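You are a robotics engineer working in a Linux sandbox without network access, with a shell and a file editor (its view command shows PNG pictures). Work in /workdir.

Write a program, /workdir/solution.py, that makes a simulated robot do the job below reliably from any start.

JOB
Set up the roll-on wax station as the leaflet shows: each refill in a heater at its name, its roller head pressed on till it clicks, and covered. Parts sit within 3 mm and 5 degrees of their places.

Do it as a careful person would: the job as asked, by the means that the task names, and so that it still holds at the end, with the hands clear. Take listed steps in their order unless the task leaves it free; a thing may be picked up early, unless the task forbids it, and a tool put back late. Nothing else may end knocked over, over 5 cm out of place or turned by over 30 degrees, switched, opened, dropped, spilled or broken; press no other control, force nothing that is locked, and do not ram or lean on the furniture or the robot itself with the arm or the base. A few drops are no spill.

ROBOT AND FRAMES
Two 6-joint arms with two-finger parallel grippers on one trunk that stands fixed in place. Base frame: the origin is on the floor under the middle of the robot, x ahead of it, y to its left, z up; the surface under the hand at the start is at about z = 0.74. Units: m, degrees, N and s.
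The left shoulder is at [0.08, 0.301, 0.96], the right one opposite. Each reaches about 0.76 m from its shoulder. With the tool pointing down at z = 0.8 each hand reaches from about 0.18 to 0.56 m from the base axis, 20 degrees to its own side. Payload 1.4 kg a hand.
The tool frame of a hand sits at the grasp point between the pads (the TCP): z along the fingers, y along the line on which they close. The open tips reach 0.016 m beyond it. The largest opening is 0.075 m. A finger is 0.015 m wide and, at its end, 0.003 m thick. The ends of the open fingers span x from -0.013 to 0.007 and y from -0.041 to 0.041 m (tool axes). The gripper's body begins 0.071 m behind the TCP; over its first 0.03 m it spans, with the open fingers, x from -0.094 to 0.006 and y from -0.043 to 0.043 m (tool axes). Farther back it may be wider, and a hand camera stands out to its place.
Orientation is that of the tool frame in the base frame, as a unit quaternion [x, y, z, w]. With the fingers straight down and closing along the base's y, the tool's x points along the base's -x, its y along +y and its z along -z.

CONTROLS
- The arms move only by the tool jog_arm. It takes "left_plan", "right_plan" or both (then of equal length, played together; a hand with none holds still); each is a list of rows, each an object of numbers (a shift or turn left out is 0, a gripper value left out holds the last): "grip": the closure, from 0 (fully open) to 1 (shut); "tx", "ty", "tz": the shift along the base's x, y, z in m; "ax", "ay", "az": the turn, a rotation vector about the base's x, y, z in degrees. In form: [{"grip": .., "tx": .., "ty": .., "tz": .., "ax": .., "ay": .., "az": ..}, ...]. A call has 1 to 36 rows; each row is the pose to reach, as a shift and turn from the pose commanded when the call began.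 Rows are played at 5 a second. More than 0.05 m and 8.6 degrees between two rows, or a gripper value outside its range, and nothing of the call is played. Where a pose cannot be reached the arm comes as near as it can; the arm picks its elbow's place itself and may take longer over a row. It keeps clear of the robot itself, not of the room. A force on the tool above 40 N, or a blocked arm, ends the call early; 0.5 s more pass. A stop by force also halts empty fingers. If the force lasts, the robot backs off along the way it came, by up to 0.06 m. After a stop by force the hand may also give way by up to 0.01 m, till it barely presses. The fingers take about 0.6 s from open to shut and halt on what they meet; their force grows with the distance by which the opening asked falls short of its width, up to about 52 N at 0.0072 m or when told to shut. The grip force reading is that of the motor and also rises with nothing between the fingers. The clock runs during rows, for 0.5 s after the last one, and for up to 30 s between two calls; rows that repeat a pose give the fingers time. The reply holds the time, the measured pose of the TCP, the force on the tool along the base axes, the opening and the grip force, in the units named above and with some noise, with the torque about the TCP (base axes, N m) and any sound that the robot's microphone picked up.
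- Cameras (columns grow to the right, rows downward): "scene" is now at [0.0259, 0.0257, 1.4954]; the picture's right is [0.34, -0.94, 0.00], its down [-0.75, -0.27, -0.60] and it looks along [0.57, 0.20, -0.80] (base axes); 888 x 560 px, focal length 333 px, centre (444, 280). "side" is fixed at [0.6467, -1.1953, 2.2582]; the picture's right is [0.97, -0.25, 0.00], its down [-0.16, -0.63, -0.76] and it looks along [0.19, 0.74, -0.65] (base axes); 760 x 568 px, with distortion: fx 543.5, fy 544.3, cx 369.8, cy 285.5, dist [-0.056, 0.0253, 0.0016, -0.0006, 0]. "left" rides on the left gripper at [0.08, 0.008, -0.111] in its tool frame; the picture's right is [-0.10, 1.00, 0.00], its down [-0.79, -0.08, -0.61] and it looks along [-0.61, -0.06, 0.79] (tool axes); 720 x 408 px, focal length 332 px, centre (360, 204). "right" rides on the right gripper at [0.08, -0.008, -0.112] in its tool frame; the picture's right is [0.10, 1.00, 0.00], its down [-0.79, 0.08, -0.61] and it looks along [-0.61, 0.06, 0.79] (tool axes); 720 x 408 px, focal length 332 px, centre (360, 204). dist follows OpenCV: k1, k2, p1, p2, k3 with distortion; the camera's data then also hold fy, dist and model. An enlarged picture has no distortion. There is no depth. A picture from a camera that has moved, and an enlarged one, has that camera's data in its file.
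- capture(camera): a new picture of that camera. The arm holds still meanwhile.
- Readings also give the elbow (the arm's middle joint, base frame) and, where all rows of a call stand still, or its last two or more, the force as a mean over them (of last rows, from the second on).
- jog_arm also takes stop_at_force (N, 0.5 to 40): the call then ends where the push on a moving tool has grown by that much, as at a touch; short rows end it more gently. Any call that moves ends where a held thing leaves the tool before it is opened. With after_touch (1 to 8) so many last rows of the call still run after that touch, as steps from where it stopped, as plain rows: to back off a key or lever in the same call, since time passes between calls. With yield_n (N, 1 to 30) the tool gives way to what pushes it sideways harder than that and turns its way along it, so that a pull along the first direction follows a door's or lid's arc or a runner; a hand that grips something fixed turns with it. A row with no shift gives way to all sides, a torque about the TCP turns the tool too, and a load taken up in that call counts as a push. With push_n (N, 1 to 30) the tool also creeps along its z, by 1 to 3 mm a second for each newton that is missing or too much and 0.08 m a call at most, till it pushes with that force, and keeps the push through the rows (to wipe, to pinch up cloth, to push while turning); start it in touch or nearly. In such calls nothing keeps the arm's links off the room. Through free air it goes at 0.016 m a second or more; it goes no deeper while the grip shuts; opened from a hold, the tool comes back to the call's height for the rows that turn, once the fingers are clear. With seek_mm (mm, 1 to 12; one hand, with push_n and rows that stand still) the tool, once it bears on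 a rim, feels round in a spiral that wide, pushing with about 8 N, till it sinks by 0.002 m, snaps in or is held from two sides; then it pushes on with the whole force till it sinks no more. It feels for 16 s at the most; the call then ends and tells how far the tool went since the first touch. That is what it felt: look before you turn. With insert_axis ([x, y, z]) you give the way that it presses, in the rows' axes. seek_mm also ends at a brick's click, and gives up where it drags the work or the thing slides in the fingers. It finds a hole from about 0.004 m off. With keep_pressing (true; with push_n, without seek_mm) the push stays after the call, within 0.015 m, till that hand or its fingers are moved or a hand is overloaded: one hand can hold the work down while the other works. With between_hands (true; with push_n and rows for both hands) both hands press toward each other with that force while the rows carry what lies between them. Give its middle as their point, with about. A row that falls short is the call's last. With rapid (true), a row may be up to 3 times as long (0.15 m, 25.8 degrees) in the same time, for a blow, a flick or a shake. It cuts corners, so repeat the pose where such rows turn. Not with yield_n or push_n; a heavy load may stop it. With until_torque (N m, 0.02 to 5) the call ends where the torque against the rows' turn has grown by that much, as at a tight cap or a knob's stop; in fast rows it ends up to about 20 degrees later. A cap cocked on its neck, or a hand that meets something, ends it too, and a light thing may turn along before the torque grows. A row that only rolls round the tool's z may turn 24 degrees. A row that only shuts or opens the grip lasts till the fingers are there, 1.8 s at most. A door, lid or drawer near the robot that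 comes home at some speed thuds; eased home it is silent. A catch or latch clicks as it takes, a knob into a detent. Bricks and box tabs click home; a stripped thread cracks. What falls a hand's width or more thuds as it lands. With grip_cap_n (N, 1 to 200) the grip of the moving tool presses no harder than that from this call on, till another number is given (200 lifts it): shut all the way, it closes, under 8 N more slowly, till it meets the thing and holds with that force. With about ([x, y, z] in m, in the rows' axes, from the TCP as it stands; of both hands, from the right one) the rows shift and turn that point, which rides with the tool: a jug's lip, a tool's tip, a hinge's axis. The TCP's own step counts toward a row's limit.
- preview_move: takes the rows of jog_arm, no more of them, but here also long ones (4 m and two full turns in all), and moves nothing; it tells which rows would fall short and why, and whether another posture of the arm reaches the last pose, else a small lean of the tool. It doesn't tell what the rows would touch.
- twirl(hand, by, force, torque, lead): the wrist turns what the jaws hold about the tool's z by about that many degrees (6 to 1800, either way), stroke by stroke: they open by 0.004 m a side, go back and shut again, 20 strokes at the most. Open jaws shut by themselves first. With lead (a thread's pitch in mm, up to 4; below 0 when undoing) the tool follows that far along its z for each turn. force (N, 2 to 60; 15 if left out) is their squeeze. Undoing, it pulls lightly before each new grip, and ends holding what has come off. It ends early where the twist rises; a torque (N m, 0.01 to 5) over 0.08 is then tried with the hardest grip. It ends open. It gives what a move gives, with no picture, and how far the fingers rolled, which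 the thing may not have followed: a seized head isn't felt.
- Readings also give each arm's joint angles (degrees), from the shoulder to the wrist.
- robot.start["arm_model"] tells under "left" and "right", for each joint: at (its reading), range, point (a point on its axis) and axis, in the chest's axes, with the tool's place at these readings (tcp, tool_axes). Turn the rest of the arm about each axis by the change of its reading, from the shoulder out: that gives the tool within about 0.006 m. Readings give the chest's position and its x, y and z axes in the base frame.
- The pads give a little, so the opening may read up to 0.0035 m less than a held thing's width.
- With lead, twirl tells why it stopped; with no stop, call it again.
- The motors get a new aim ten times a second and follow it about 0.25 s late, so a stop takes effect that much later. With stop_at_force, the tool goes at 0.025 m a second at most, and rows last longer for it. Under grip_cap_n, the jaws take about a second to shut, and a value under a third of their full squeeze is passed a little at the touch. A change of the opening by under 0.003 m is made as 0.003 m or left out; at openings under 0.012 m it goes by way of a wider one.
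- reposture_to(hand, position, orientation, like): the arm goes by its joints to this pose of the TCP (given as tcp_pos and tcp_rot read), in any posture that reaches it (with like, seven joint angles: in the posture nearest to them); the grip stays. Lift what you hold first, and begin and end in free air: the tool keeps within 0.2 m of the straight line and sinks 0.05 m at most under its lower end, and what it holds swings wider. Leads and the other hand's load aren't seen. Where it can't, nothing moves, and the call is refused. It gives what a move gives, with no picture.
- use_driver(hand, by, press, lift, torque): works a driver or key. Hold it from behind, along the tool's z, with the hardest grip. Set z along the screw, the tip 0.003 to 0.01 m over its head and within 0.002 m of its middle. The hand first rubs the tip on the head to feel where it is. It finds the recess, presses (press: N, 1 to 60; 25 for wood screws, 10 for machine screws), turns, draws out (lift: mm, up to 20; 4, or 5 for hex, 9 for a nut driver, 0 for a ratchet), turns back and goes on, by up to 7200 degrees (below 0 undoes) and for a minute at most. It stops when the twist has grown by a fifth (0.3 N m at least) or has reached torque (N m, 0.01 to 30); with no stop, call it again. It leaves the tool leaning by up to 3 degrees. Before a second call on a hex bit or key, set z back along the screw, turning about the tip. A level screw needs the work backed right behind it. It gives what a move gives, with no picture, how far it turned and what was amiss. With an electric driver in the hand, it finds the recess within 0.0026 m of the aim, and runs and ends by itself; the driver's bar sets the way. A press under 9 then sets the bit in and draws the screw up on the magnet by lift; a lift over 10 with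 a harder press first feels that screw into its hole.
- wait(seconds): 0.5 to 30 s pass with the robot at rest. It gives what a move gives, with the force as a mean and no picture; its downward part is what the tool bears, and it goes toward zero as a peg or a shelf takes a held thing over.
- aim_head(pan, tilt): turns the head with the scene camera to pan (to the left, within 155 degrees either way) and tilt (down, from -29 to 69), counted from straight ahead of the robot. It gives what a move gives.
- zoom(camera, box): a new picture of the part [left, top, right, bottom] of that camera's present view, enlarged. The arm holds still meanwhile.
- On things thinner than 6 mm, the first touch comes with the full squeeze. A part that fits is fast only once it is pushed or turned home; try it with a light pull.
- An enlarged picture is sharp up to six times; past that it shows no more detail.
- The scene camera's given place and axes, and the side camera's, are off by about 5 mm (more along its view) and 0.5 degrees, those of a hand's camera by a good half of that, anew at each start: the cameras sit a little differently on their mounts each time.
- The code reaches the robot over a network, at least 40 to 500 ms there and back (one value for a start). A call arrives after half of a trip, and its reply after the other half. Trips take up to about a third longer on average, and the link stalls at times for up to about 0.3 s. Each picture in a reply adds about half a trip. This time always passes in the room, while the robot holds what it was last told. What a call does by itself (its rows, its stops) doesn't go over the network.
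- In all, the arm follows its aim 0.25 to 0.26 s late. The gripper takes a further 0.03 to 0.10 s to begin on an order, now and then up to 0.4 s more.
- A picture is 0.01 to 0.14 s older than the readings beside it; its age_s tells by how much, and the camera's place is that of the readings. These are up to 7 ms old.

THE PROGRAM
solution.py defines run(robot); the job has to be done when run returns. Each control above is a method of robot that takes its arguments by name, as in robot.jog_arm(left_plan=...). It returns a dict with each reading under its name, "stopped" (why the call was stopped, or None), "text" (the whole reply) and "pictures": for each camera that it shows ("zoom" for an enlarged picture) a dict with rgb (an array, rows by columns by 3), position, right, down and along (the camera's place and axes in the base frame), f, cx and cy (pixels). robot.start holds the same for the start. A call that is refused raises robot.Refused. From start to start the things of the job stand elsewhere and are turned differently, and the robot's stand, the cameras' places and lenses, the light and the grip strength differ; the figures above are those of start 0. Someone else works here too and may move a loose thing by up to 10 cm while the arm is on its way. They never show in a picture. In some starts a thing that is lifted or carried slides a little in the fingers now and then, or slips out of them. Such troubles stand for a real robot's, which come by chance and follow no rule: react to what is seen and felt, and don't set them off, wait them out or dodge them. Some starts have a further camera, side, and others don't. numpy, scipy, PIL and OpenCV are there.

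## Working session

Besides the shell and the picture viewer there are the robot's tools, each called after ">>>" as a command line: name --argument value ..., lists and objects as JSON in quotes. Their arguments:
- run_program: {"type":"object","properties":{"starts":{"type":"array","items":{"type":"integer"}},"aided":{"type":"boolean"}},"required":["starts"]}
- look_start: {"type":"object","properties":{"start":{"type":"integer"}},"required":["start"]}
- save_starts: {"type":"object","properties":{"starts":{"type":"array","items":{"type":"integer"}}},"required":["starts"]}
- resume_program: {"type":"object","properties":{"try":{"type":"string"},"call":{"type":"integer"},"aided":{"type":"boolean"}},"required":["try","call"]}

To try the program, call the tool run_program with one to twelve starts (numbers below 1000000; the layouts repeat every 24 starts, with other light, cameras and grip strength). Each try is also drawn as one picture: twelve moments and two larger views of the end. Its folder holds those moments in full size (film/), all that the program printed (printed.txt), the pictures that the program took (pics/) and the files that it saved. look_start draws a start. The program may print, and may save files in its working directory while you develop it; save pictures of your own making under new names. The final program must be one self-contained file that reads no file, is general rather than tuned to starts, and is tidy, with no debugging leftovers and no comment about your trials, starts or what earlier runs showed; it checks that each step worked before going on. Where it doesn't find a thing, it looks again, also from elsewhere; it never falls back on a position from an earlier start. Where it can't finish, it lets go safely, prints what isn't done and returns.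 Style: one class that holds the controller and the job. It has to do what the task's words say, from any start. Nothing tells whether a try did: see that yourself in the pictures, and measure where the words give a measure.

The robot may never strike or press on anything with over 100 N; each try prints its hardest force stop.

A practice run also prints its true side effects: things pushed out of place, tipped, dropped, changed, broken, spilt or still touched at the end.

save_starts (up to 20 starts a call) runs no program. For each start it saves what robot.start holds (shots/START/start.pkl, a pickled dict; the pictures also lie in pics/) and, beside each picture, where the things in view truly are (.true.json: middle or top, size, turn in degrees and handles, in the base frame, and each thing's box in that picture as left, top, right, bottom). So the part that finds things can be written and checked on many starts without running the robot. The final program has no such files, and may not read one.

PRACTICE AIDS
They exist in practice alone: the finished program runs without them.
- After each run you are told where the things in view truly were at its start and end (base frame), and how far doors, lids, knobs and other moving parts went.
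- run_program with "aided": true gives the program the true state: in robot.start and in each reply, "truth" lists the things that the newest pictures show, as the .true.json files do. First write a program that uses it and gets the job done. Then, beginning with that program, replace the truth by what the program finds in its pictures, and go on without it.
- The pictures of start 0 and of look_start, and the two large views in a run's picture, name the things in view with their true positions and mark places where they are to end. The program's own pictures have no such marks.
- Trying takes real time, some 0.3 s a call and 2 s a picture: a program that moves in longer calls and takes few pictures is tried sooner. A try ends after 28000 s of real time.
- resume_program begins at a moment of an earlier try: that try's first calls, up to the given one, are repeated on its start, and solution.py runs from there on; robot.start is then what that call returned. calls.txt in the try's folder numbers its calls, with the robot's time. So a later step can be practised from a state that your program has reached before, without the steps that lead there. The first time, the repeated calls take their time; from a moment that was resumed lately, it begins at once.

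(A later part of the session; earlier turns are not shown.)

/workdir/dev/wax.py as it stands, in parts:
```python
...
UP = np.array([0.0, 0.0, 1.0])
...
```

```bash
cd /workdir; cat src/h_job.py src/i_insert.py src/j_run.py
```

```text
    # Handling

    def go_above(self, arm, tools, **options):
        """Travels to the first of these poses that can be reached with room to spare."""
        self.park(self.other(arm))
        if arm.adrift:
            self.park(arm)
            with suppress(Setback):
                self.anchor(arm)
        joints, margin = self.solve(arm, np.array(tools))
        gaps = self.clearance(arm, joints, options.get("opening") or arm.opening, self.obstacles()).min(1)
        usable = np.flatnonzero((margin > radians(1)) & (gaps > 0))
        for choice in sorted(usable, key=lambda each: gaps[each] < 0.008):
            path = self.route(arm, joints[choice])
            if path is not None:
                return self.follow(arm, path, **options)
        raise Setback(f"the {arm.name} arm finds no free way")

    def watch(self, arm, *things):
        """Looks from where the hand is, and makes sure that none of these things has gone."""
        self.track(self.photograph(arm))
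        for thing in things:
            if thing.lost:
                raise Setback(f"the {thing.kind} is not where it was")

    def oversee(self, arm, part):
        """Looks at a part near this arm's hand from the other one, which is parked in view of the dock."""
        if part is arm.load:
            self.loosen(part, self.wobble(part, arm, (0.4, 0.1, 0.4), (0.2, 1.5, 0.2)))
        return self.track(self.photograph(self.other(arm), part))

    def pick(self, step):
        arm, part = step.arm, step.part
        tool, opening = self.where(part) @ step.grasp, min(step.width + 0.018, OPENING)
        back = unit(UP - tool[:3, 2])
        self.go_above(arm, [pose(place=way * far) @ tool for far in (0.07, 0.05, 0.09) for way in (back, UP)],
                      opening=OPENING, grip_cap_n=200)
        self.loosen(part, self.wobble(part, None, (1.5, 1.5, 0.5), (1, 1, 2)))
        self.watch(arm, part)
        self.glide(arm, [shift(0, 0, 0.022) @ self.where(part) @ step.grasp], opening=opening)
        self.watch(arm, part)
        tool = self.where(part) @ step.grasp
        self.settle(arm, shift(0, 0, 0.022) @ tool, (2, 2, 8))
        self.glide(arm, [tool], step=0.007)
        self.watch(arm, part)
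        self.settle(arm, self.where(part) @ step.grasp, (2.5, 2.5, 1.5))
        self.grip(arm, 0, handling(part.kind).squeeze)
        astray = untwist(inv(self.where(arm)) @ self.where(part) @ step.grasp)
        self.note("grasp", astray[:3] / MM, np.degrees(astray[3:]), arm.opening / MM)  #D
        if abs(arm.opening + 0.0015 - step.width) > 0.005:
            part.lost = True
            raise Setback(f"the fingers did not close on the {part.kind}")
        self.put(part, arm, twist(astray * [1, 0, 1, 0, 1, 0]) @ inv(step.grasp))
        self.loosen(part, self.wobble(part, arm, (1.5, 0.6, 1.5), (1, 1.2, 1)))
        arm.load, arm.held_width = part, arm.opening
        self.lift_clear(arm)
        self.watch(arm)

    def let_go(self, arm):
        """Takes the push off the hand, opens the fingers and draws them up clear of what they held."""
        clear = 0.05
        if arm.load:
            part = self.unload(arm)
            fingers = apply(self.where(arm), hand_balls(0)[:20, :3])
            clear = apply(part.local, part.shape.corners)[:, 2].max() - fingers[:, 2].min() + 0.03
        eased = arm.joints + np.clip(arm.command - arm.joints, -1.5 * FRICTION, 1.5 * FRICTION)
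        self.play(arm, [eased] * 2, opening=arm.opening + 0.016)
        self.lift(arm, clear)

    def set_down(self, step):
        arm, part = step.arm, step.part
        place = step.place @ step.flip
        self.go_above(arm, [shift(0, 0, far) @ place @ inv(part.local) for far in (0.05, 0.035)])
        self.watch(arm)
        tool = shift(0, 0, -MM) @ place @ inv(part.local)
        self.glide(arm, [shift(0, 0, 0.012) @ tool])
        self.glide(arm, [tool], step=0.005)
        self.settle(arm, tool, (9, 9, 3), tries=1)
        self.let_go(arm)
        self.forget(part)
        self.search([part.kind], place[:3, 3])

    def bear(self, arm, tools, forces, point):
        """Leads the tool through these poses; the soft joints turn their head start into the forces at its point."""
        joints = self.solve(arm, tools)[0]
        links = frames(joints)
        give = 1 / STIFFNESS + arm.error[6:12]
        path = joints + give * torques(links, links[-1][..., :3, :] @ np.r_[point, 1], forces)
        return self.follow(arm, path[1:], path[0])

    def insert(self, step, seat):
        """Leads the held part to its seat, trying corner after corner, and lets it go there."""
        arm, part, how = step.arm, step.part, handling(step.part.kind)

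        def tools(poses):
            return self.where(seat.parent) @ seat.local @ poses @ step.flip @ inv(part.local)

        def upright(height):
            return tools(shift(0, 0, np.array(height) * MM))

        self.go_above(arm, upright(how.depth + np.array([35, 25, 18])))
        self.watch(arm, seat.parent)
        self.oversee(arm, part)
        self.foot("hover", part, seat, step)  #D
        ways = [entry(part.kind, corner) for corner in CORNERS]
        boxes = self.obstacles([seat.parent])
        costs = np.array([self.strain(arm, tools(way.poses), arm.opening, boxes).max() for way in ways])
        for _ in range(3):
            if np.isinf(costs.min()):
                raise Setback(f"there is no room to lead the {part.kind} in")
            way, costs[costs.argmin()] = ways[costs.argmin()], costs.min() + 1.5
            self.glide(arm, [tools(shift(0, 0, 2 * MM) @ way.poses[0])])
            self.watch(arm, seat.parent)
            self.oversee(arm, part)
            self.settle(arm, tools(way.poses[0]), (1.2, 1.2, 5), part.local[:3, 3])
            self.foot(f"ready {costs} {way.poses[0][:2, 2] * 57}", part, seat, step)  #D
            self.bear(arm, tools(way.poses), way.forces @ self.where(seat.parent)[:3, :3].T, part.local[:3, 3])
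            if how.push:
                forces = np.interp(np.arange(12), [0, 5, 8, 11], [2, how.push, how.push, 2])
                self.bear(arm, upright([0] * 12), np.outer(-forces, UP), part.local[:3, 3])
            self.foot("blind", part, seat, step)  #D
            self.watch(arm)
            self.oversee(arm, part)
            self.foot("straight", part, seat, step)  #D
            if self.astray(part, seat)[2] < how.entered:
                break
            self.glide(arm, [upright(how.depth + 12)])
        else:
            raise Setback(f"the {part.kind} does not go in")
        if not how.push:
            self.glide(arm, [upright(how.drop - 2)], step=0.008)
            self.foot("down", part, seat, step)  #D
        self.let_go(arm)

    def astray(self, part, seat):
        """How far the part's middle is from where it belongs, in mm along the seat's axes."""
        place = inv(self.where(seat.parent) @ seat.local) @ self.where(part)
        return (apply(place, part.shape.middle[None])[0] - part.shape.middle) / MM

    def best_pressings(self, head):
        """For both arms, the cost of each way to press on the head, its force and the direction of that."""
        tools = self.where(head) @ pressings()
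        directions = unit(np.outer(np.clip(0.2 * pressings()[:, 0, 2], -0.1, 0.1), self.where(head)[:3, 0])
                          - self.where(head)[:3, 2])
        forces = np.array([strength(self.solve(arm, tools)[0], FINGERTIP, directions) for arm in self.arms])
        costs = [self.strain(arm, tools, 0.005, self.obstacles([head]))
                 + self.strain(arm, shift(0, 0, 0.015) @ tools, 0.005, []) for arm in self.arms]
        costs += 0.5 * np.maximum(FIRM_PUSH - forces, 0) + 2 * np.arccos(-tools[:, 2, 2].clip(-1, 1)) ** 2
        return costs, np.minimum(forces, FIRM_PUSH), directions

    def press(self, head, seat):
        """Presses a head that sits on the neck with the fingertips, ever harder till it clicks."""
        costs, forces, directions = self.best_pressings(head)
        costs += seat.pressed
        hand, way = np.unravel_index(costs.argmin(), costs.shape)
        if np.isinf(costs.min()):
            raise Setback(f"no hand gets at the {head.kind}")
        arm, pressing = self.arms[hand], pressings()[way]
        self.note("pressing", arm.name, costs.min(), forces[hand, way], np.degrees(np.arccos(-pressing[2, 2])), np.degrees(np.arcsin(pressing[2, 1])))  #D
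        seat.pressed = seat.pressed + np.outer([each is arm for each in self.arms],
                                               np.exp(-(offset(pressings(), pressing) ** 2).sum(1) / 0.03))

        def tool(height):
            return shift(0, 0, height * MM) @ self.where(head) @ pressing

        def push(first, last):
            each = np.linspace(first, last, 4)[[0, 1, 2, 3, 3, 3]]
            self.bear(arm, np.array([tool(-1)] * 6), np.outer(each, directions[way]), FINGERTIP)
            self.note("   push %.0f" % last, (inv(self.where(head) @ pressing) @ self.where(arm))[:3, 3] / MM, np.degrees(arm.command - arm.joints), self.truth_of(head))  #D

        self.go_above(arm, [tool(far) for far in (35, 25, 15)], opening=0.005, grip_cap_n=200)
        self.watch(arm, head)
        self.glide(arm, [tool(8)])
        self.watch(arm, head)
        self.settle(arm, tool(6), (1.2, 1.2, 4), FINGERTIP)
        self.note("   ready", (inv(self.where(head) @ pressing) @ self.where(arm))[:3, 3] / MM)  #D
        self.glide(arm, [tool(-1)], step=0.003)
        force = 0
        while force < forces[hand, way] and (force < 12 or not self.clicked):
            last, force = force, min(force + 4, forces[hand, way])
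            push(last, force)
        push(force, 0)
        self.lift(arm, 0.04)

    # The job

    def open_seat(self):
        """The next place to fill: layer by layer, and the far bay first."""
        dock = self.find("dock")[0]
        bay = min(range(3), key=lambda each: (len(self.stacks[each]), -dock.local[0, 0] * BAYS[each]))
        stack = self.stacks[bay]
        if len(stack) == len(STACKS[bay]):
            return None
        kind = STACKS[bay][len(stack)]
        spot = (0, 0) if stack else (BAYS[bay] * MM, 6 * MM)
        seat = self.seats.setdefault((bay, kind), Record(bay=bay, kind=kind, penalty=0, pressed=0, detours=0, setbacks=0,
                                                         local=shift(*spot, handling(kind).seat * MM)))
        seat.parent = (stack or [dock])[-1]
        return seat

    def inspect(self, thing, arm=None, wanted=lambda: True):
        """Looks closely at a thing, from up to three sides till it is as wanted. Tells whether it was seen."""
        middle, earlier, seen = apply(self.where(thing), thing.shape.middle[None])[0], [], False
        arm = arm or self.arms[int(middle[1] < 0)]
        self.park(self.other(arm))
        for slant in (45, 30, 45):
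            if any(self.aim(arm, middle, reach + norm(thing.shape.half), earlier, slant) for reach in (0.24, 0.32)):
                self.track(self.photograph(arm))
                seen |= thing in self.track(self.photograph(arm, thing)).seen
                if seen and wanted():
                    break
        thing.lost = not seen
        return seen

    def sits(self, part, seat, arm, height):
        """Looks whether a part that no hand touches is over its seat, and less than that height above it."""
        def as_wanted():
            astray = self.astray(part, seat)
            self.note("   sits?", astray, np.degrees(part.local[:2, 2]), self.truth_of(part))  #D
            return norm(astray[:2]) < 5 and -4 < astray[2] < height and norm(part.local[:2, 2]) < radians(8)

        self.loosen(part, self.wobble(part, part, (1, 1, 3), 2))
        return (part in self.oversee(arm, part).seen and as_wanted()
                or self.inspect(part, arm, as_wanted) and as_wanted())

    def confirm(self, step, seat):
        """Makes sure that a part that has left the hand is home, and presses a head; else it counts as loose again."""
        part, home = step.part, seat.local @ step.flip
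        self.put(part, seat.parent, home @ shift(0, 0, 0.003 * ("head" in part.kind)))
        done = self.sits(part, seat, step.arm, handling(part.kind).placed)
        if done and "head" in part.kind:
            for _ in range(3):
                try:
                    self.press(part, seat)
                except Setback:
                    self.note("PRESS TROUBLE", sys.exc_info()[1], loud=True)  #D
                    self.recover()
                done = self.clicked or self.sits(part, seat, step.arm, 0.7)
                if done or part.lost:
                    break
        if not done:
            self.detach(part)
            raise Setback(f"the {part.kind} does not sit in its place")
        self.put(part, seat.parent, home)
        self.loosen(part, self.wobble(part, part, (0.4, 0.4, 0.3), 0.7))
        part.lost = False
        self.stacks[seat.bay].append(part)

    def refresh(self):
        """Finds again what was not where it had been."""
        dock = self.find("dock")[0]
        if any(thing.lost for thing in sum(self.stacks, [dock])) and not self.inspect(dock):
            self.follow_dock(dock)
        for stack in self.stacks:
            while stack and stack[-1].lost and not self.inspect(stack[-1]):
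                self.detach(stack.pop())
            for part in stack:
                part.lost = False
        for thing in list(self.things):
            if thing.lost and thing.parent is None and thing in self.things:
                self.forget(thing)
                self.search([thing.kind] * (thing.kind not in FITTINGS), thing.local[:3, 3])

    def advance(self, seat):
        """Takes one part one step toward the seat."""
        self.search([seat.kind] * (not self.at_hand(seat.kind)))
        if not self.at_hand(seat.kind):
            raise Setback(f"no {seat.kind} is to be found")
        step = self.plan(self.at_hand(seat.kind), seat)
        alike = np.outer([arm is step.arm for arm in self.arms], np.exp(-grasp_distances(seat.kind, step.grasp) ** 2))
        try:
            if not step.arm.load:
                self.pick(step)
        except Setback:
            step.part.penalty = step.part.penalty + alike
            raise
        if not step.final:
            seat.detours += 1
            return self.set_down(step)
        seat.penalty = seat.penalty + alike + alike[:, grasps(seat.kind).twins]
        self.clicked = False
        try:
            self.insert(step, seat)
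        except Setback as trouble:
            self.note("TROUBLE", trouble, loud=True)  #D
            if self.clicked and step.arm.load:
                self.let_go(step.arm)
            if step.arm.load or norm(self.astray(step.part, seat)[:2]) > 15:
                raise trouble
            self.recover()
        self.confirm(step, seat)

    def at_hand(self, kind):
        """The part that a hand holds, or else the loose parts of this kind."""
        return [arm.load for arm in self.arms if arm.load] or [part for part in self.find(kind) if not part.parent]

    def recover(self):
        """Brings the hands clear after a setback."""
        self.searching = False
        for arm in self.arms:
            with suppress(Setback):
                if arm.load:
                    self.lift_clear(arm)
                elif abs(arm.joints - arm.rest).max() > radians(6):
                    self.let_go(arm)

    def put_away(self, arm):
        """Sets down what the hand holds, wherever there is room."""
        part = arm.load
        if part:
            places = self.stagings(part)[0]
            costs = np.array([self.rate(each, part, places) for each in self.arms])
            step = len(places) and self.cheapest(part, self.first_grasps(part), costs, places, False)
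            if not step or np.isinf(step.cost):
                raise Setback(f"there is no room to set the {part.kind} down")
            self.set_down(step)

    def assemble(self):
        """Fills seat after seat, and looks the stacks over at the end."""
        checked = False
        for _ in range(MOST_STEPS):
            seat = None
            try:
                self.refresh()
                seat = self.open_seat()
                if not any(arm.load and not (seat and arm.load.kind == seat.kind) for arm in self.arms):
                    if seat:
                        checked = False
                        self.advance(seat)
                    elif checked:
                        return
                    else:
                        checked = all([self.inspect(stack[-1]) for stack in self.stacks])
                else:
                    self.put_away(self.arms[self.arms[0].load is None])
            except Setback as trouble:
                self.note("SETBACK", trouble, loud=True)  #D
                self.recover()
                if seat:
                    seat.setbacks += 1
                    if seat.setbacks > MOST_SETBACKS:
                        raise
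        raise Setback("too many steps went wrong")

    def run(self):
        try:
            self.survey()
            self.assemble()
        except Setback as trouble:
            print(f"Stopped, since {trouble}.")
        for arm in self.arms:
            for action in (self.put_away, self.park):
                with suppress(Setback):
                    action(arm)
        for stack, kinds in zip(self.stacks, STACKS):
            if len(stack) < len(kinds):
                print(f"Not done at the {kinds[1].split()[0]} bay: {', '.join(kinds[len(stack):])}.")


def run(robot):
    WaxStation(robot).run()
```

```bash
cd /workdir; cat dev/tail.py dev/mk.py dev/ld.py dev/p1.py dev/patch_old.py dev/ed.py dev/tries.py dev/final.py; cat dev/resume.txt
```

```text
# ---- development harness
import pickle, time, traceback, os, sys
np.set_printoptions(precision=1, suppress=True, linewidth=220)
def _kind(n):
    for k in ('dock','sleeve','cover','board','leaflet'):
        if k in n and 'gift' not in n: return k
    for k in ('wide','medium','narrow'):
        if k in n: return k+' head'
    if 'refill' in n: return n.split()[0]+' refill'
class Dev(WaxStation):
    calls=0;clock=0;last=None;log=None
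    def note(self,*a,loud=False):
        line='[%d %.0fs] '%(self.calls,self.clock)+' '.join('%.1f'%x if isinstance(x,float) else str(x) for x in a)
        if loud or not Dev.log: print(line,flush=True)
        if Dev.log: Dev.log.write(line+'\n');Dev.log.flush()
    def call(self,control,**k):
        r=super().call(control,**k);self.calls+=1;self.clock=r.get('clock',0)
        if r['stopped']: self.note('STOP',r['stopped'][:110],loud=True)
        snd=[l for l in r['text'].split('\n') if any(w in l for w in('sound','click','thud','short','heard'))]
        if snd: self.note('TEXT',snd,{k:v for k,v in r.items() if 'heard' in k})
        return r
    def played(self,arm,path,r):
        n=arm.name
        if Dev.log: pickle.dump(dict(n=self.calls,arm=n,path=path,q=arm.joints,load=arm.load and arm.load.kind,F=r[n+'_ft_force'],T=r[n+'_torque'],mean=r.get(n+'_mean force'),stopped=r['stopped'],who=[f.name for f in traceback.extract_stack(limit=6)][:-2],t=r['clock']),open('plays.pkl','ab'))
    def photograph(self,arm,thing=None):
        self.flush();p=super().photograph(arm,thing);self.calls+=1;p.n=self.calls;p.data=self.robot.picture;p.tried=[];p.fits=[];self.last=p
        if Dev.log: self.save('pic',dict(data=p.data,arm=arm.name,neutral=p.neutral,truth=self.robot.truth_now))
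        return p
    def fit(self,picture,thing,slack=0,leeway=None):
        f=super().fit(picture,thing,slack,leeway)
        if f and leeway is None: picture.tried.append((thing,f))
        return f
    def accept(self,picture,thing,fit):
        super().accept(picture,thing,fit);picture.fits.append((thing,fit))
    def flush(self):
        p=self.last;self.last=None
        if p is None or not Dev.log: return
        os.makedirs('ov',exist_ok=True);cv2.imwrite('ov/%04d.jpg'%p.n,self.overlay(p)[...,::-1])
        Dev.log.write('      pic %d %s: '%(p.n,p.arm.name)+'; '.join('%s%s %.2f/%.2f/%.1f'%('+' if any(f is g for _,g in p.fits) else '',t.kind[:4],f.support,f.shown,f.surprise) for t,f in p.tried+[x for x in p.fits if not any(x[1] is y[1] for y in p.tried)] if f.shown>.25)+'\n')
        pickle.dump(dict(n=p.n,arm=p.arm.name,q=p.state[0],cmd=p.state[1],load=p.state[2],mount=p.arm.mount,truth=p.state[3],fits=[(t.kind,f.view,f.doubt,f.support,f.shown,held) for (t,f),held in zip(p.fits,[t.kind==p.state[2] for t,f in p.fits])]),open('fits.pkl','ab'))
    def overlay(self,p):
        im=p.data['rgb'].copy();ok=[t for t,f in p.fits]
        for t,f in p.fits+list({id(t):(t,f) for t,f in p.tried if not any(t is u for u in ok)}.values()):
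            good=any(t is u for u in ok)
            for q,e in zip(f.pixels,f.each): cv2.circle(im,(int(q[0]*16),int(q[1]*16)),9,((0,255,0) if good else (255,255,0)) if e>.5 else (255,0,0),-1,cv2.LINE_AA,4)
            if not good: cv2.putText(im,'%s %.2f %.2f %.1f'%(t.kind[:6],f.support,f.shown,f.surprise),tuple(f.pixels.mean(0).astype(int).tolist()),0,.4,(255,255,0))
        return im
    def truth_of(self,part):
        c=apply(self.where(part),part.shape.middle[None])[0];T=[t for t in self.robot.truth_now if _kind(t['name'])==part.kind]
        if not T: return ''
        t=min(T,key=lambda t:norm(c-t['centre']));return 'T%s y%.0f t%.0f'%(t['centre'],t['yaw'],t['tilt'])
    def foot(self,tag,part,seat,step):
        f=untwist(inv(self.where(seat.parent)@seat.local)@self.where(part)@step.flip);arm=step.arm
        self.note('  ',tag,f[:3]/MM,np.degrees(f[3:]),'lag',np.degrees(arm.command-arm.joints),self.truth_of(part))
    def survey(self):
        super().survey();self.note('survey: missing',[k for k in KINDS if self.missing(k)],'cpu',time.process_time())
    def save(self,folder='st',extra=None):
        if not Dev.log: return
        if extra: p=self.last;p.state=(p.arm.joints.copy(),p.arm.command.copy(),p.arm.load and p.arm.load.kind,extra['truth'])
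        else: self.flush()
        os.makedirs(folder,exist_ok=True);d={k:v for k,v in self.__dict__.items() if k not in('robot','last','run','survey')};d['extra']=extra
        sh={id(v):k for k,v in SHAPES.items()}
        class P(pickle.Pickler):
            def persistent_id(s,o): return sh.get(id(o))
        P(open(folder+'/%04d.pkl'%self.calls,'wb')).dump(d)
    def restore(self,path):
        class U(pickle.Unpickler):
            def persistent_load(s,k): return SHAPES[k]
        self.__dict__.update(U(open(path,'rb')).load())
    def plan(self,parts,seat):
        self.save();s=super().plan(parts,seat)
        self.note('plan',s.part.kind,np.round(self.where(s.part)[:3,3]*100),'up %.1f'%self.where(s.part)[2,2],s.arm.name,'FINAL' if s.final else 'stage %s'%np.round(s.place[:3,3]*100),'cost %.1f w%.0f'%(s.cost,s.width*1000),
            'tilt pick %.0f put %.0f'%tuple(np.degrees(np.arccos(-np.clip((P@s.grasp)[2,2],-1,1)))*-np.sign((P@s.grasp)[2,0]) for P in(self.where(s.part),s.place@s.flip)));return s
class Tap:
    def __init__(s,r): s.r=r;s.start=r.start;s.Refused=r.Refused;s.truth_now=[]
    def __getattr__(s,k):
        f=getattr(s.r,k)
        def g(**a):
            r=f(**a);s.truth_now=r.get('truth') or s.truth_now
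            if r.get('pictures'): s.picture=list(r['pictures'].values())[-1]
            return r
        return g
def run(robot):
    tap=Tap(robot);Dev.log=open('log.txt','w')
    if robot.start.get('clock',1)>0:
        how=open('/workdir/dev/resume.txt').read().split();d=Dev.__new__(Dev);d.robot=tap;d.restore(how[0]);d.survey=lambda:None
        if len(how)>1: d.run=lambda:exec(open(how[1]).read(),dict(globals(),d=d))
    else: d=Dev(tap)
    try: d.run()
    except Exception: d.note(traceback.format_exc(limit=-3)[-400:],loud=True)
    d.flush();d.note('end',[len(s) for s in d.stacks],'cpu',time.process_time(),loud=True)
import glob,sys,re
src=''.join(open(f).read() for f in sorted(glob.glob('/workdir/src/*.py')))
clean=''.join(l for l in src.splitlines(True) if not l.rstrip().endswith('#D'))
open('/workdir/dev/wax.py','w').write(clean)
open('/workdir/solution.py','w').write(clean if 'final' in sys.argv else src+open('/workdir/dev/tail.py').read())
compile(clean,'wax','exec');print(clean.count('\n'),'lines')
import sys,pickle,time,glob,json;sys.path.insert(0,'/workdir/dev')
exec(open('/workdir/solution.py').read())
from show import mont
def load(run,n=None):
    d=Dev.__new__(Dev);f=sorted(glob.glob(f'/workdir/runs/{run}/st/*.pkl'))[-1] if n is None else f'/workdir/runs/{run}/st/{n:04d}.pkl'
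    d.restore(f);d.save=lambda:None;return d

def loadpic(run,n):
    d=Dev.__new__(Dev);d.restore(f'/workdir/runs/{run}/pic/{n:04d}.pkl');e=d.extra;d.save=lambda *a,**k:None
    p=make_picture(e['data']);p.arm=[a for a in d.arms if a.name==e['arm']][0];p.neutral=e['neutral'];p.seen=[];p.tried=[];p.fits=[];p.data=e['data'];p.n=n
    return d,p
def plays(run):
    f=open(f'/workdir/runs/{run}/plays.pkl','rb');o=[]
    while True:
        try:o.append(pickle.load(f))
        except EOFError:return o
kind_of=_kind
def fitlog(run):
    F=[];f=open(f'/workdir/runs/{run}/fits.pkl','rb')
    while True:
        try:F.append(pickle.load(f))
        except EOFError:return F
import sys;sys.path.insert(0,'/workdir/dev')
from ld import *
exec(open('/workdir/dev/patch_old.py').read())
for a in sys.argv[1:]:
    run,n=a.split(':');d=patch(load(run,int(n)));seat=d.open_seat();part=d.at_hand(seat.kind)[0];print('==',a,seat.kind,untwist(d.where(part)).round(2).tolist(),'leaflet',[d.where(t)[:3,3].round(2).tolist() for t in d.find('leaflet')])
    holds=grasps(seat.kind);nz=len(handling(seat.kind).zones);tilt=np.tile(np.arange(-180,180,5),4*nz);q=np.repeat(np.arange(4*nz),72)
    def show(c):
        for a in range(2):
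            for k in range(4*nz):
                ok=np.isfinite(c[a])&(q==k)
                if ok.any(): print('  arm',a,'q',k,' '.join('%d:%.1f'%x for x in list(zip(tilt[ok],c[a][ok]))[::1+ok.sum()//10]))
    print('first');show(d.first_grasps(part))
    goal=d.where(seat.parent)@seat.local
    t=time.time();f=d.last_grasps(part,seat)
    print('finish',goal[:3,3].round(3).tolist(),'%.1fs'%(time.time()-t));show(f)
    t=time.time()
    try: d.plan(d.at_hand(seat.kind),seat)
    except Setback as e: print('SETBACK',e)
    print('plan %.1fs'%(time.time()-t))
def patch(d):
    if not hasattr(d,'clicked'): d.clicked=False
    for s in d.seats.values():
        if not hasattr(s,'pressed'): s.pressed=0
        if np.ndim(s.penalty) and s.penalty.shape[-1] not in (1,len(grasps(s.kind).tools)): s.penalty=0
    for t in d.things:
        if np.ndim(t.penalty) and t.kind not in FITTINGS and t.penalty.shape[-1] not in (1,len(grasps(t.kind).tools)): t.penalty=np.zeros((2,1))
    for a in d.arms:
        side=a.side
        a.rest=inverse(shift(0.24, 0.14 * side, 0.08) @ turn(2, radians(-27 * side)) @ turn(1, radians(-45)) @ DOWN)[0]
    return d
import os;os.chdir('/workdir/src')
def sub(f,a,b,n=1):
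    s=open(f).read();assert s.count(a)>=1,(f,a);open(f,'w').write(s.replace(a,b) if n==0 else s.replace(a,b,n))
def cut(f,a,b,new):
    s=open(f).read();i=s.index(a);j=s.index(b,i) if b else len(s);open(f,'w').write(s[:i]+new+s[j:])
import sys,re
for run in sys.argv[1:]:
    out=[];cur=None
    for l in open(f'/workdir/runs/{run}/log.txt'):
        m=re.match(r'\[(\d+) \d+s\] plan (.*?) \[.*(left|right) (FINAL|stage).*cost ([\d.]+) w(\d+) tilt pick (\S+) put (\S+)',l)
        if m:
            k=m[2].split();k=(k[0][:3]+k[1][0].upper()) if len(k)>1 else k[0][:3]
            out.append('%s:%s'%(m[1],k)+('>' if m[4]=='stage' else '(%s%s,%s c%s)'%(m[3][0],m[6],m[8],m[5])))
        m=re.search(r'straight \[(.*?)\].*?(T\[.*, (.*?)\]|$)',l)
        if m: out[-1]+=' %.0f'%float(m[1].split()[2])+('/%s'%m[3][2:] if m[3] else '')
        if 'pressing' in l: out[-1]+=' P'
        if 'snap' in l: out[-1]+='*'
        if 'SETBACK' in l and out: out[-1]+=' !'+l.split('SETBACK')[1].strip()[-14:].replace(' ','_')
    print(run,' | '.join(out));print()
import sys;sys.path.insert(0,'/workdir/dev')
from ld import *
for run in sys.argv[1:]:
    T={}
    for r in fitlog(run)[-12:]:
        for t in r['truth']:
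            if t['centre'][2]>.79: T[(kind_of(t['name']),round(t['centre'][0]/.04),round(t['centre'][1]/.04))]=t
    print(run,' '.join('%s:%.0f/%.0f'%(k[0][:3],t['centre'][2]*1000,t['tilt']) for k,t in sorted(T.items(),key=lambda e:str(e[0])) if k[0] not in (None,'leaflet')))
/workdir/runs/014_start0/pic/0410.pkl /workdir/dev/x4.py
```

```bash
cd /workdir; export OMP_NUM_THREADS=1; cat >> dev/patch_old.py <<'E'
_patch0=patch
def patch(d):
    _patch0(d)
    if not hasattr(d,'cover_axis'): d.cover_axis=UP
    for a in d.arms:
        if not hasattr(a,'adrift'): a.adrift=False;a.angles=None
    return d
E
python3 dev/mk.py; python3 dev/tries.py 023_start1 023_start3 023_start5; ls runs/023_start1/st runs/023_start3/st runs/023_start5/st | tr '\n' ' '
```

```text
1766 lines
023_start1 36:sle(l35,55 c2.1) 2/804 | 64:sle(l35,35 c1.0) 0/804 | 94:sle> | 116:sle(l59,45 c1.7) 8/811 | 144:aloR> | 164:aloR(r25,50 c1.8) 54/882 | 191:rosR(r25,35 c1.0) 62/887 | 219:honR(r49,25 c0.7) 69/894 | 244:narH> | 264:narH> | 285:narH(r25,45 c1.8) !t_where_it_was | 292:narH(r25,45 c2.0) 3/897 P* | 330:medH> | 348:medH(r49,-54 c2.5) 4/897 P* | 384:widH> | 402:widH(r49,69 c3.2) 4/897 P* !r_to_its_place !r_to_its_place !r_to_its_place !r_to_its_place !r_to_its_place !r_to_its_place !r_to_its_place !r_to_its_place

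023_start3 37:sle(l59,45 c1.6) 4/807 | 66:sle(l59,30 c1.0) 5/808 | 96:sle> | 117:sle(r59,-35 c1.5) 4/808 | 147:honR> | 167:honR(r25,50 c1.8) 57/885 | 194:rosR> | 217:rosR(r25,30 c0.8) 67/893 | 243:aloR(r25,15 c0.3) 87/913 69/893 | 278:widH> | 300:widH(l49,69 c3.3) 4/897 P* | 338:medH(r25,25 c0.9) 3/896 P* | 376:narH> | 398:narH> | 416:narH(r25,5 c0.5) 3/896 P* | 457:cov(l49,51 c2.2) 19/919 !does_not_reach | 482:cov> !r_to_its_place !r_to_its_place !r_to_its_place !r_to_its_place !r_to_its_place !r_to_its_place !r_to_its_place

023_start5 44:sle> | 63:sle(r35,35 c0.9) 5/808 | 95:sle(l59,40 c1.5) 2/805 | 123:sle(l59,35 c1.2) 2/804 | 152:honR> | 175:honR(r25,45 c1.5) 67/892 | 204:rosR(r25,30 c0.8) 64/89 | 233:aloR(r49,25 c2.2) 68/893 | 258:widH> | 279:widH> | 300:widH(r25,40 c1.5) !e_wide_head_in | 313:widH> | 323:widH(r25,40 c2.5) 4/897 P* | 359:medH(r25,20 c0.9) 3/896 P* | 394:narH> | 412:narH> | 430:narH(r25,5 c0.4) 4/897 P* | 470:cov> | 492:cov(r25,40 c1.6) !d_the_cover_in | 508:cov> | 517:cov(r25,40 c2.6) !ds_no_free_way | 530:cov> | 540:cov(l49,56 c3.6) !d_the_cover_in | 554:cov> | 564:cov> !r_to_its_place !r_to_its_place !r_to_its_place !r_to_its_place !r_to_its_place

runs/023_start1/st: 0036.pkl 0064.pkl 0094.pkl 0116.pkl 0144.pkl 0164.pkl 0191.pkl 0219.pkl 0244.pkl 0264.pkl 0285.pkl 0292.pkl 0330.pkl 0348.pkl 0384.pkl 0402.pkl 0439.pkl 0441.pkl 0442.pkl 0443.pkl 0444.pkl 0445.pkl 0446.pkl 0447.pkl  runs/023_start3/st: 0037.pkl 0066.pkl 0096.pkl 0117.pkl 0147.pkl 0167.pkl 0194.pkl 0217.pkl 0243.pkl 0278.pkl 0300.pkl 0338.pkl 0376.pkl 0398.pkl 0416.pkl 0457.pkl 0482.pkl 0492.pkl 0494.pkl 0495.pkl 0496.pkl 0497.pkl 0498.pkl 0499.pkl  runs/023_start5/st: 0044.pkl 0063.pkl 0095.pkl 0123.pkl 0152.pkl 0175.pkl 0204.pkl 0233.pkl 0258.pkl 0279.pkl 0300.pkl 0313.pkl 0323.pkl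 0359.pkl 0394.pkl 0412.pkl 0430.pkl 0470.pkl 0492.pkl 0508.pkl 0517.pkl 0530.pkl 0540.pkl 0554.pkl 0564.pkl 0582.pkl 0584.pkl 0585.pkl 0586.pkl 0587.pkl 
```

```bash
cd /workdir; export OMP_NUM_THREADS=1; python3 dev/p1.py 023_start1:439 023_start3:457 023_start5:470 2>&1 | cut -c1-200
```

```text
== 023_start1:439 cover [0.39, 0.36, 0.75, -0.22, 0.03, 1.38] leaflet [[0.7, -0.04, 0.74]]
first
  arm 0 q 0 -30:0.5 -20:0.4 -10:0.3 0:0.3 10:0.3 20:0.3 30:0.3 40:0.4 50:1.7
  arm 0 q 2 -35:5.3 -30:0.8 -25:0.4 -20:0.3 -15:0.3 -10:0.3 -5:0.4 0:0.5 5:0.9
  arm 0 q 3 -30:0.4 -20:0.3 -10:0.3 0:0.3 10:0.4 20:0.4 30:0.5 40:0.6
finish [0.621, -0.051, 0.89] 0.9s
  arm 0 q 3 85:5.9 90:7.0 95:8.7
  arm 1 q 1 85:6.0 90:7.5 95:8.6
[439 880s] plan cover [40. 24. 76.] up 1.0 left stage [49. 31. 76.] cost 8.0 w49 tilt pick 51 put -40
plan 9.8s
== 023_start3:457 cover [0.45, 0.42, 0.75, 0.05, 0.01, 0.93] leaflet [[0.71, 0.05, 0.74]]
first
  arm 0 q 0 -15:0.1 -5:0.1 5:0.1 15:0.1 25:0.2 35:0.3 45:0.4 55:0.5
  arm 0 q 1 -45:0.5 -40:0.5 -35:0.5 -30:0.6 -25:0.8 -20:1.7
  arm 0 q 3 -20:0.1 -10:0.0 0:0.0 10:0.0 20:0.1 30:0.1 40:0.2 50:0.4
finish [0.612, 0.013, 0.891] 0.4s
  arm 0 q 3 50:1.9 60:2.4 70:3.1 80:4.3 90:6.9 100:9.9
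[457 733s] plan cover [45. 19. 75.] up 1.0 left FINAL cost 2.3 w49 tilt pick 47 put 51
plan 0.6s
== 023_start5:470 cover [0.48, 0.25, 0.75, 0.05, -0.01, -0.13] leaflet [[0.77, -0.09, 0.74]]
first
  arm 0 q 0 -10:0.2 0:0.1 10:0.1 20:0.2 30:0.3 40:0.4 50:0.5
  arm 0 q 1 -35:4.7 -25:0.4 -15:0.1 -5:0.0 5:0.0 15:0.1 25:0.1 35:0.2 45:0.5
  arm 0 q 3 -25:2.0 -15:0.3 -5:0.0 5:0.0 15:0.0 25:0.1 35:0.2 45:0.4 55:1.6
finish [0.614, -0.055, 0.89] 0.4s
  arm 0 q 3 55:2.2 65:2.7 75:3.4 85:5.5 95:8.2
[470 772s] plan cover [48. 25. 75.] up 1.0 left FINAL cost 3.8 w49 tilt pick 52 put 56
plan 3.3s
```

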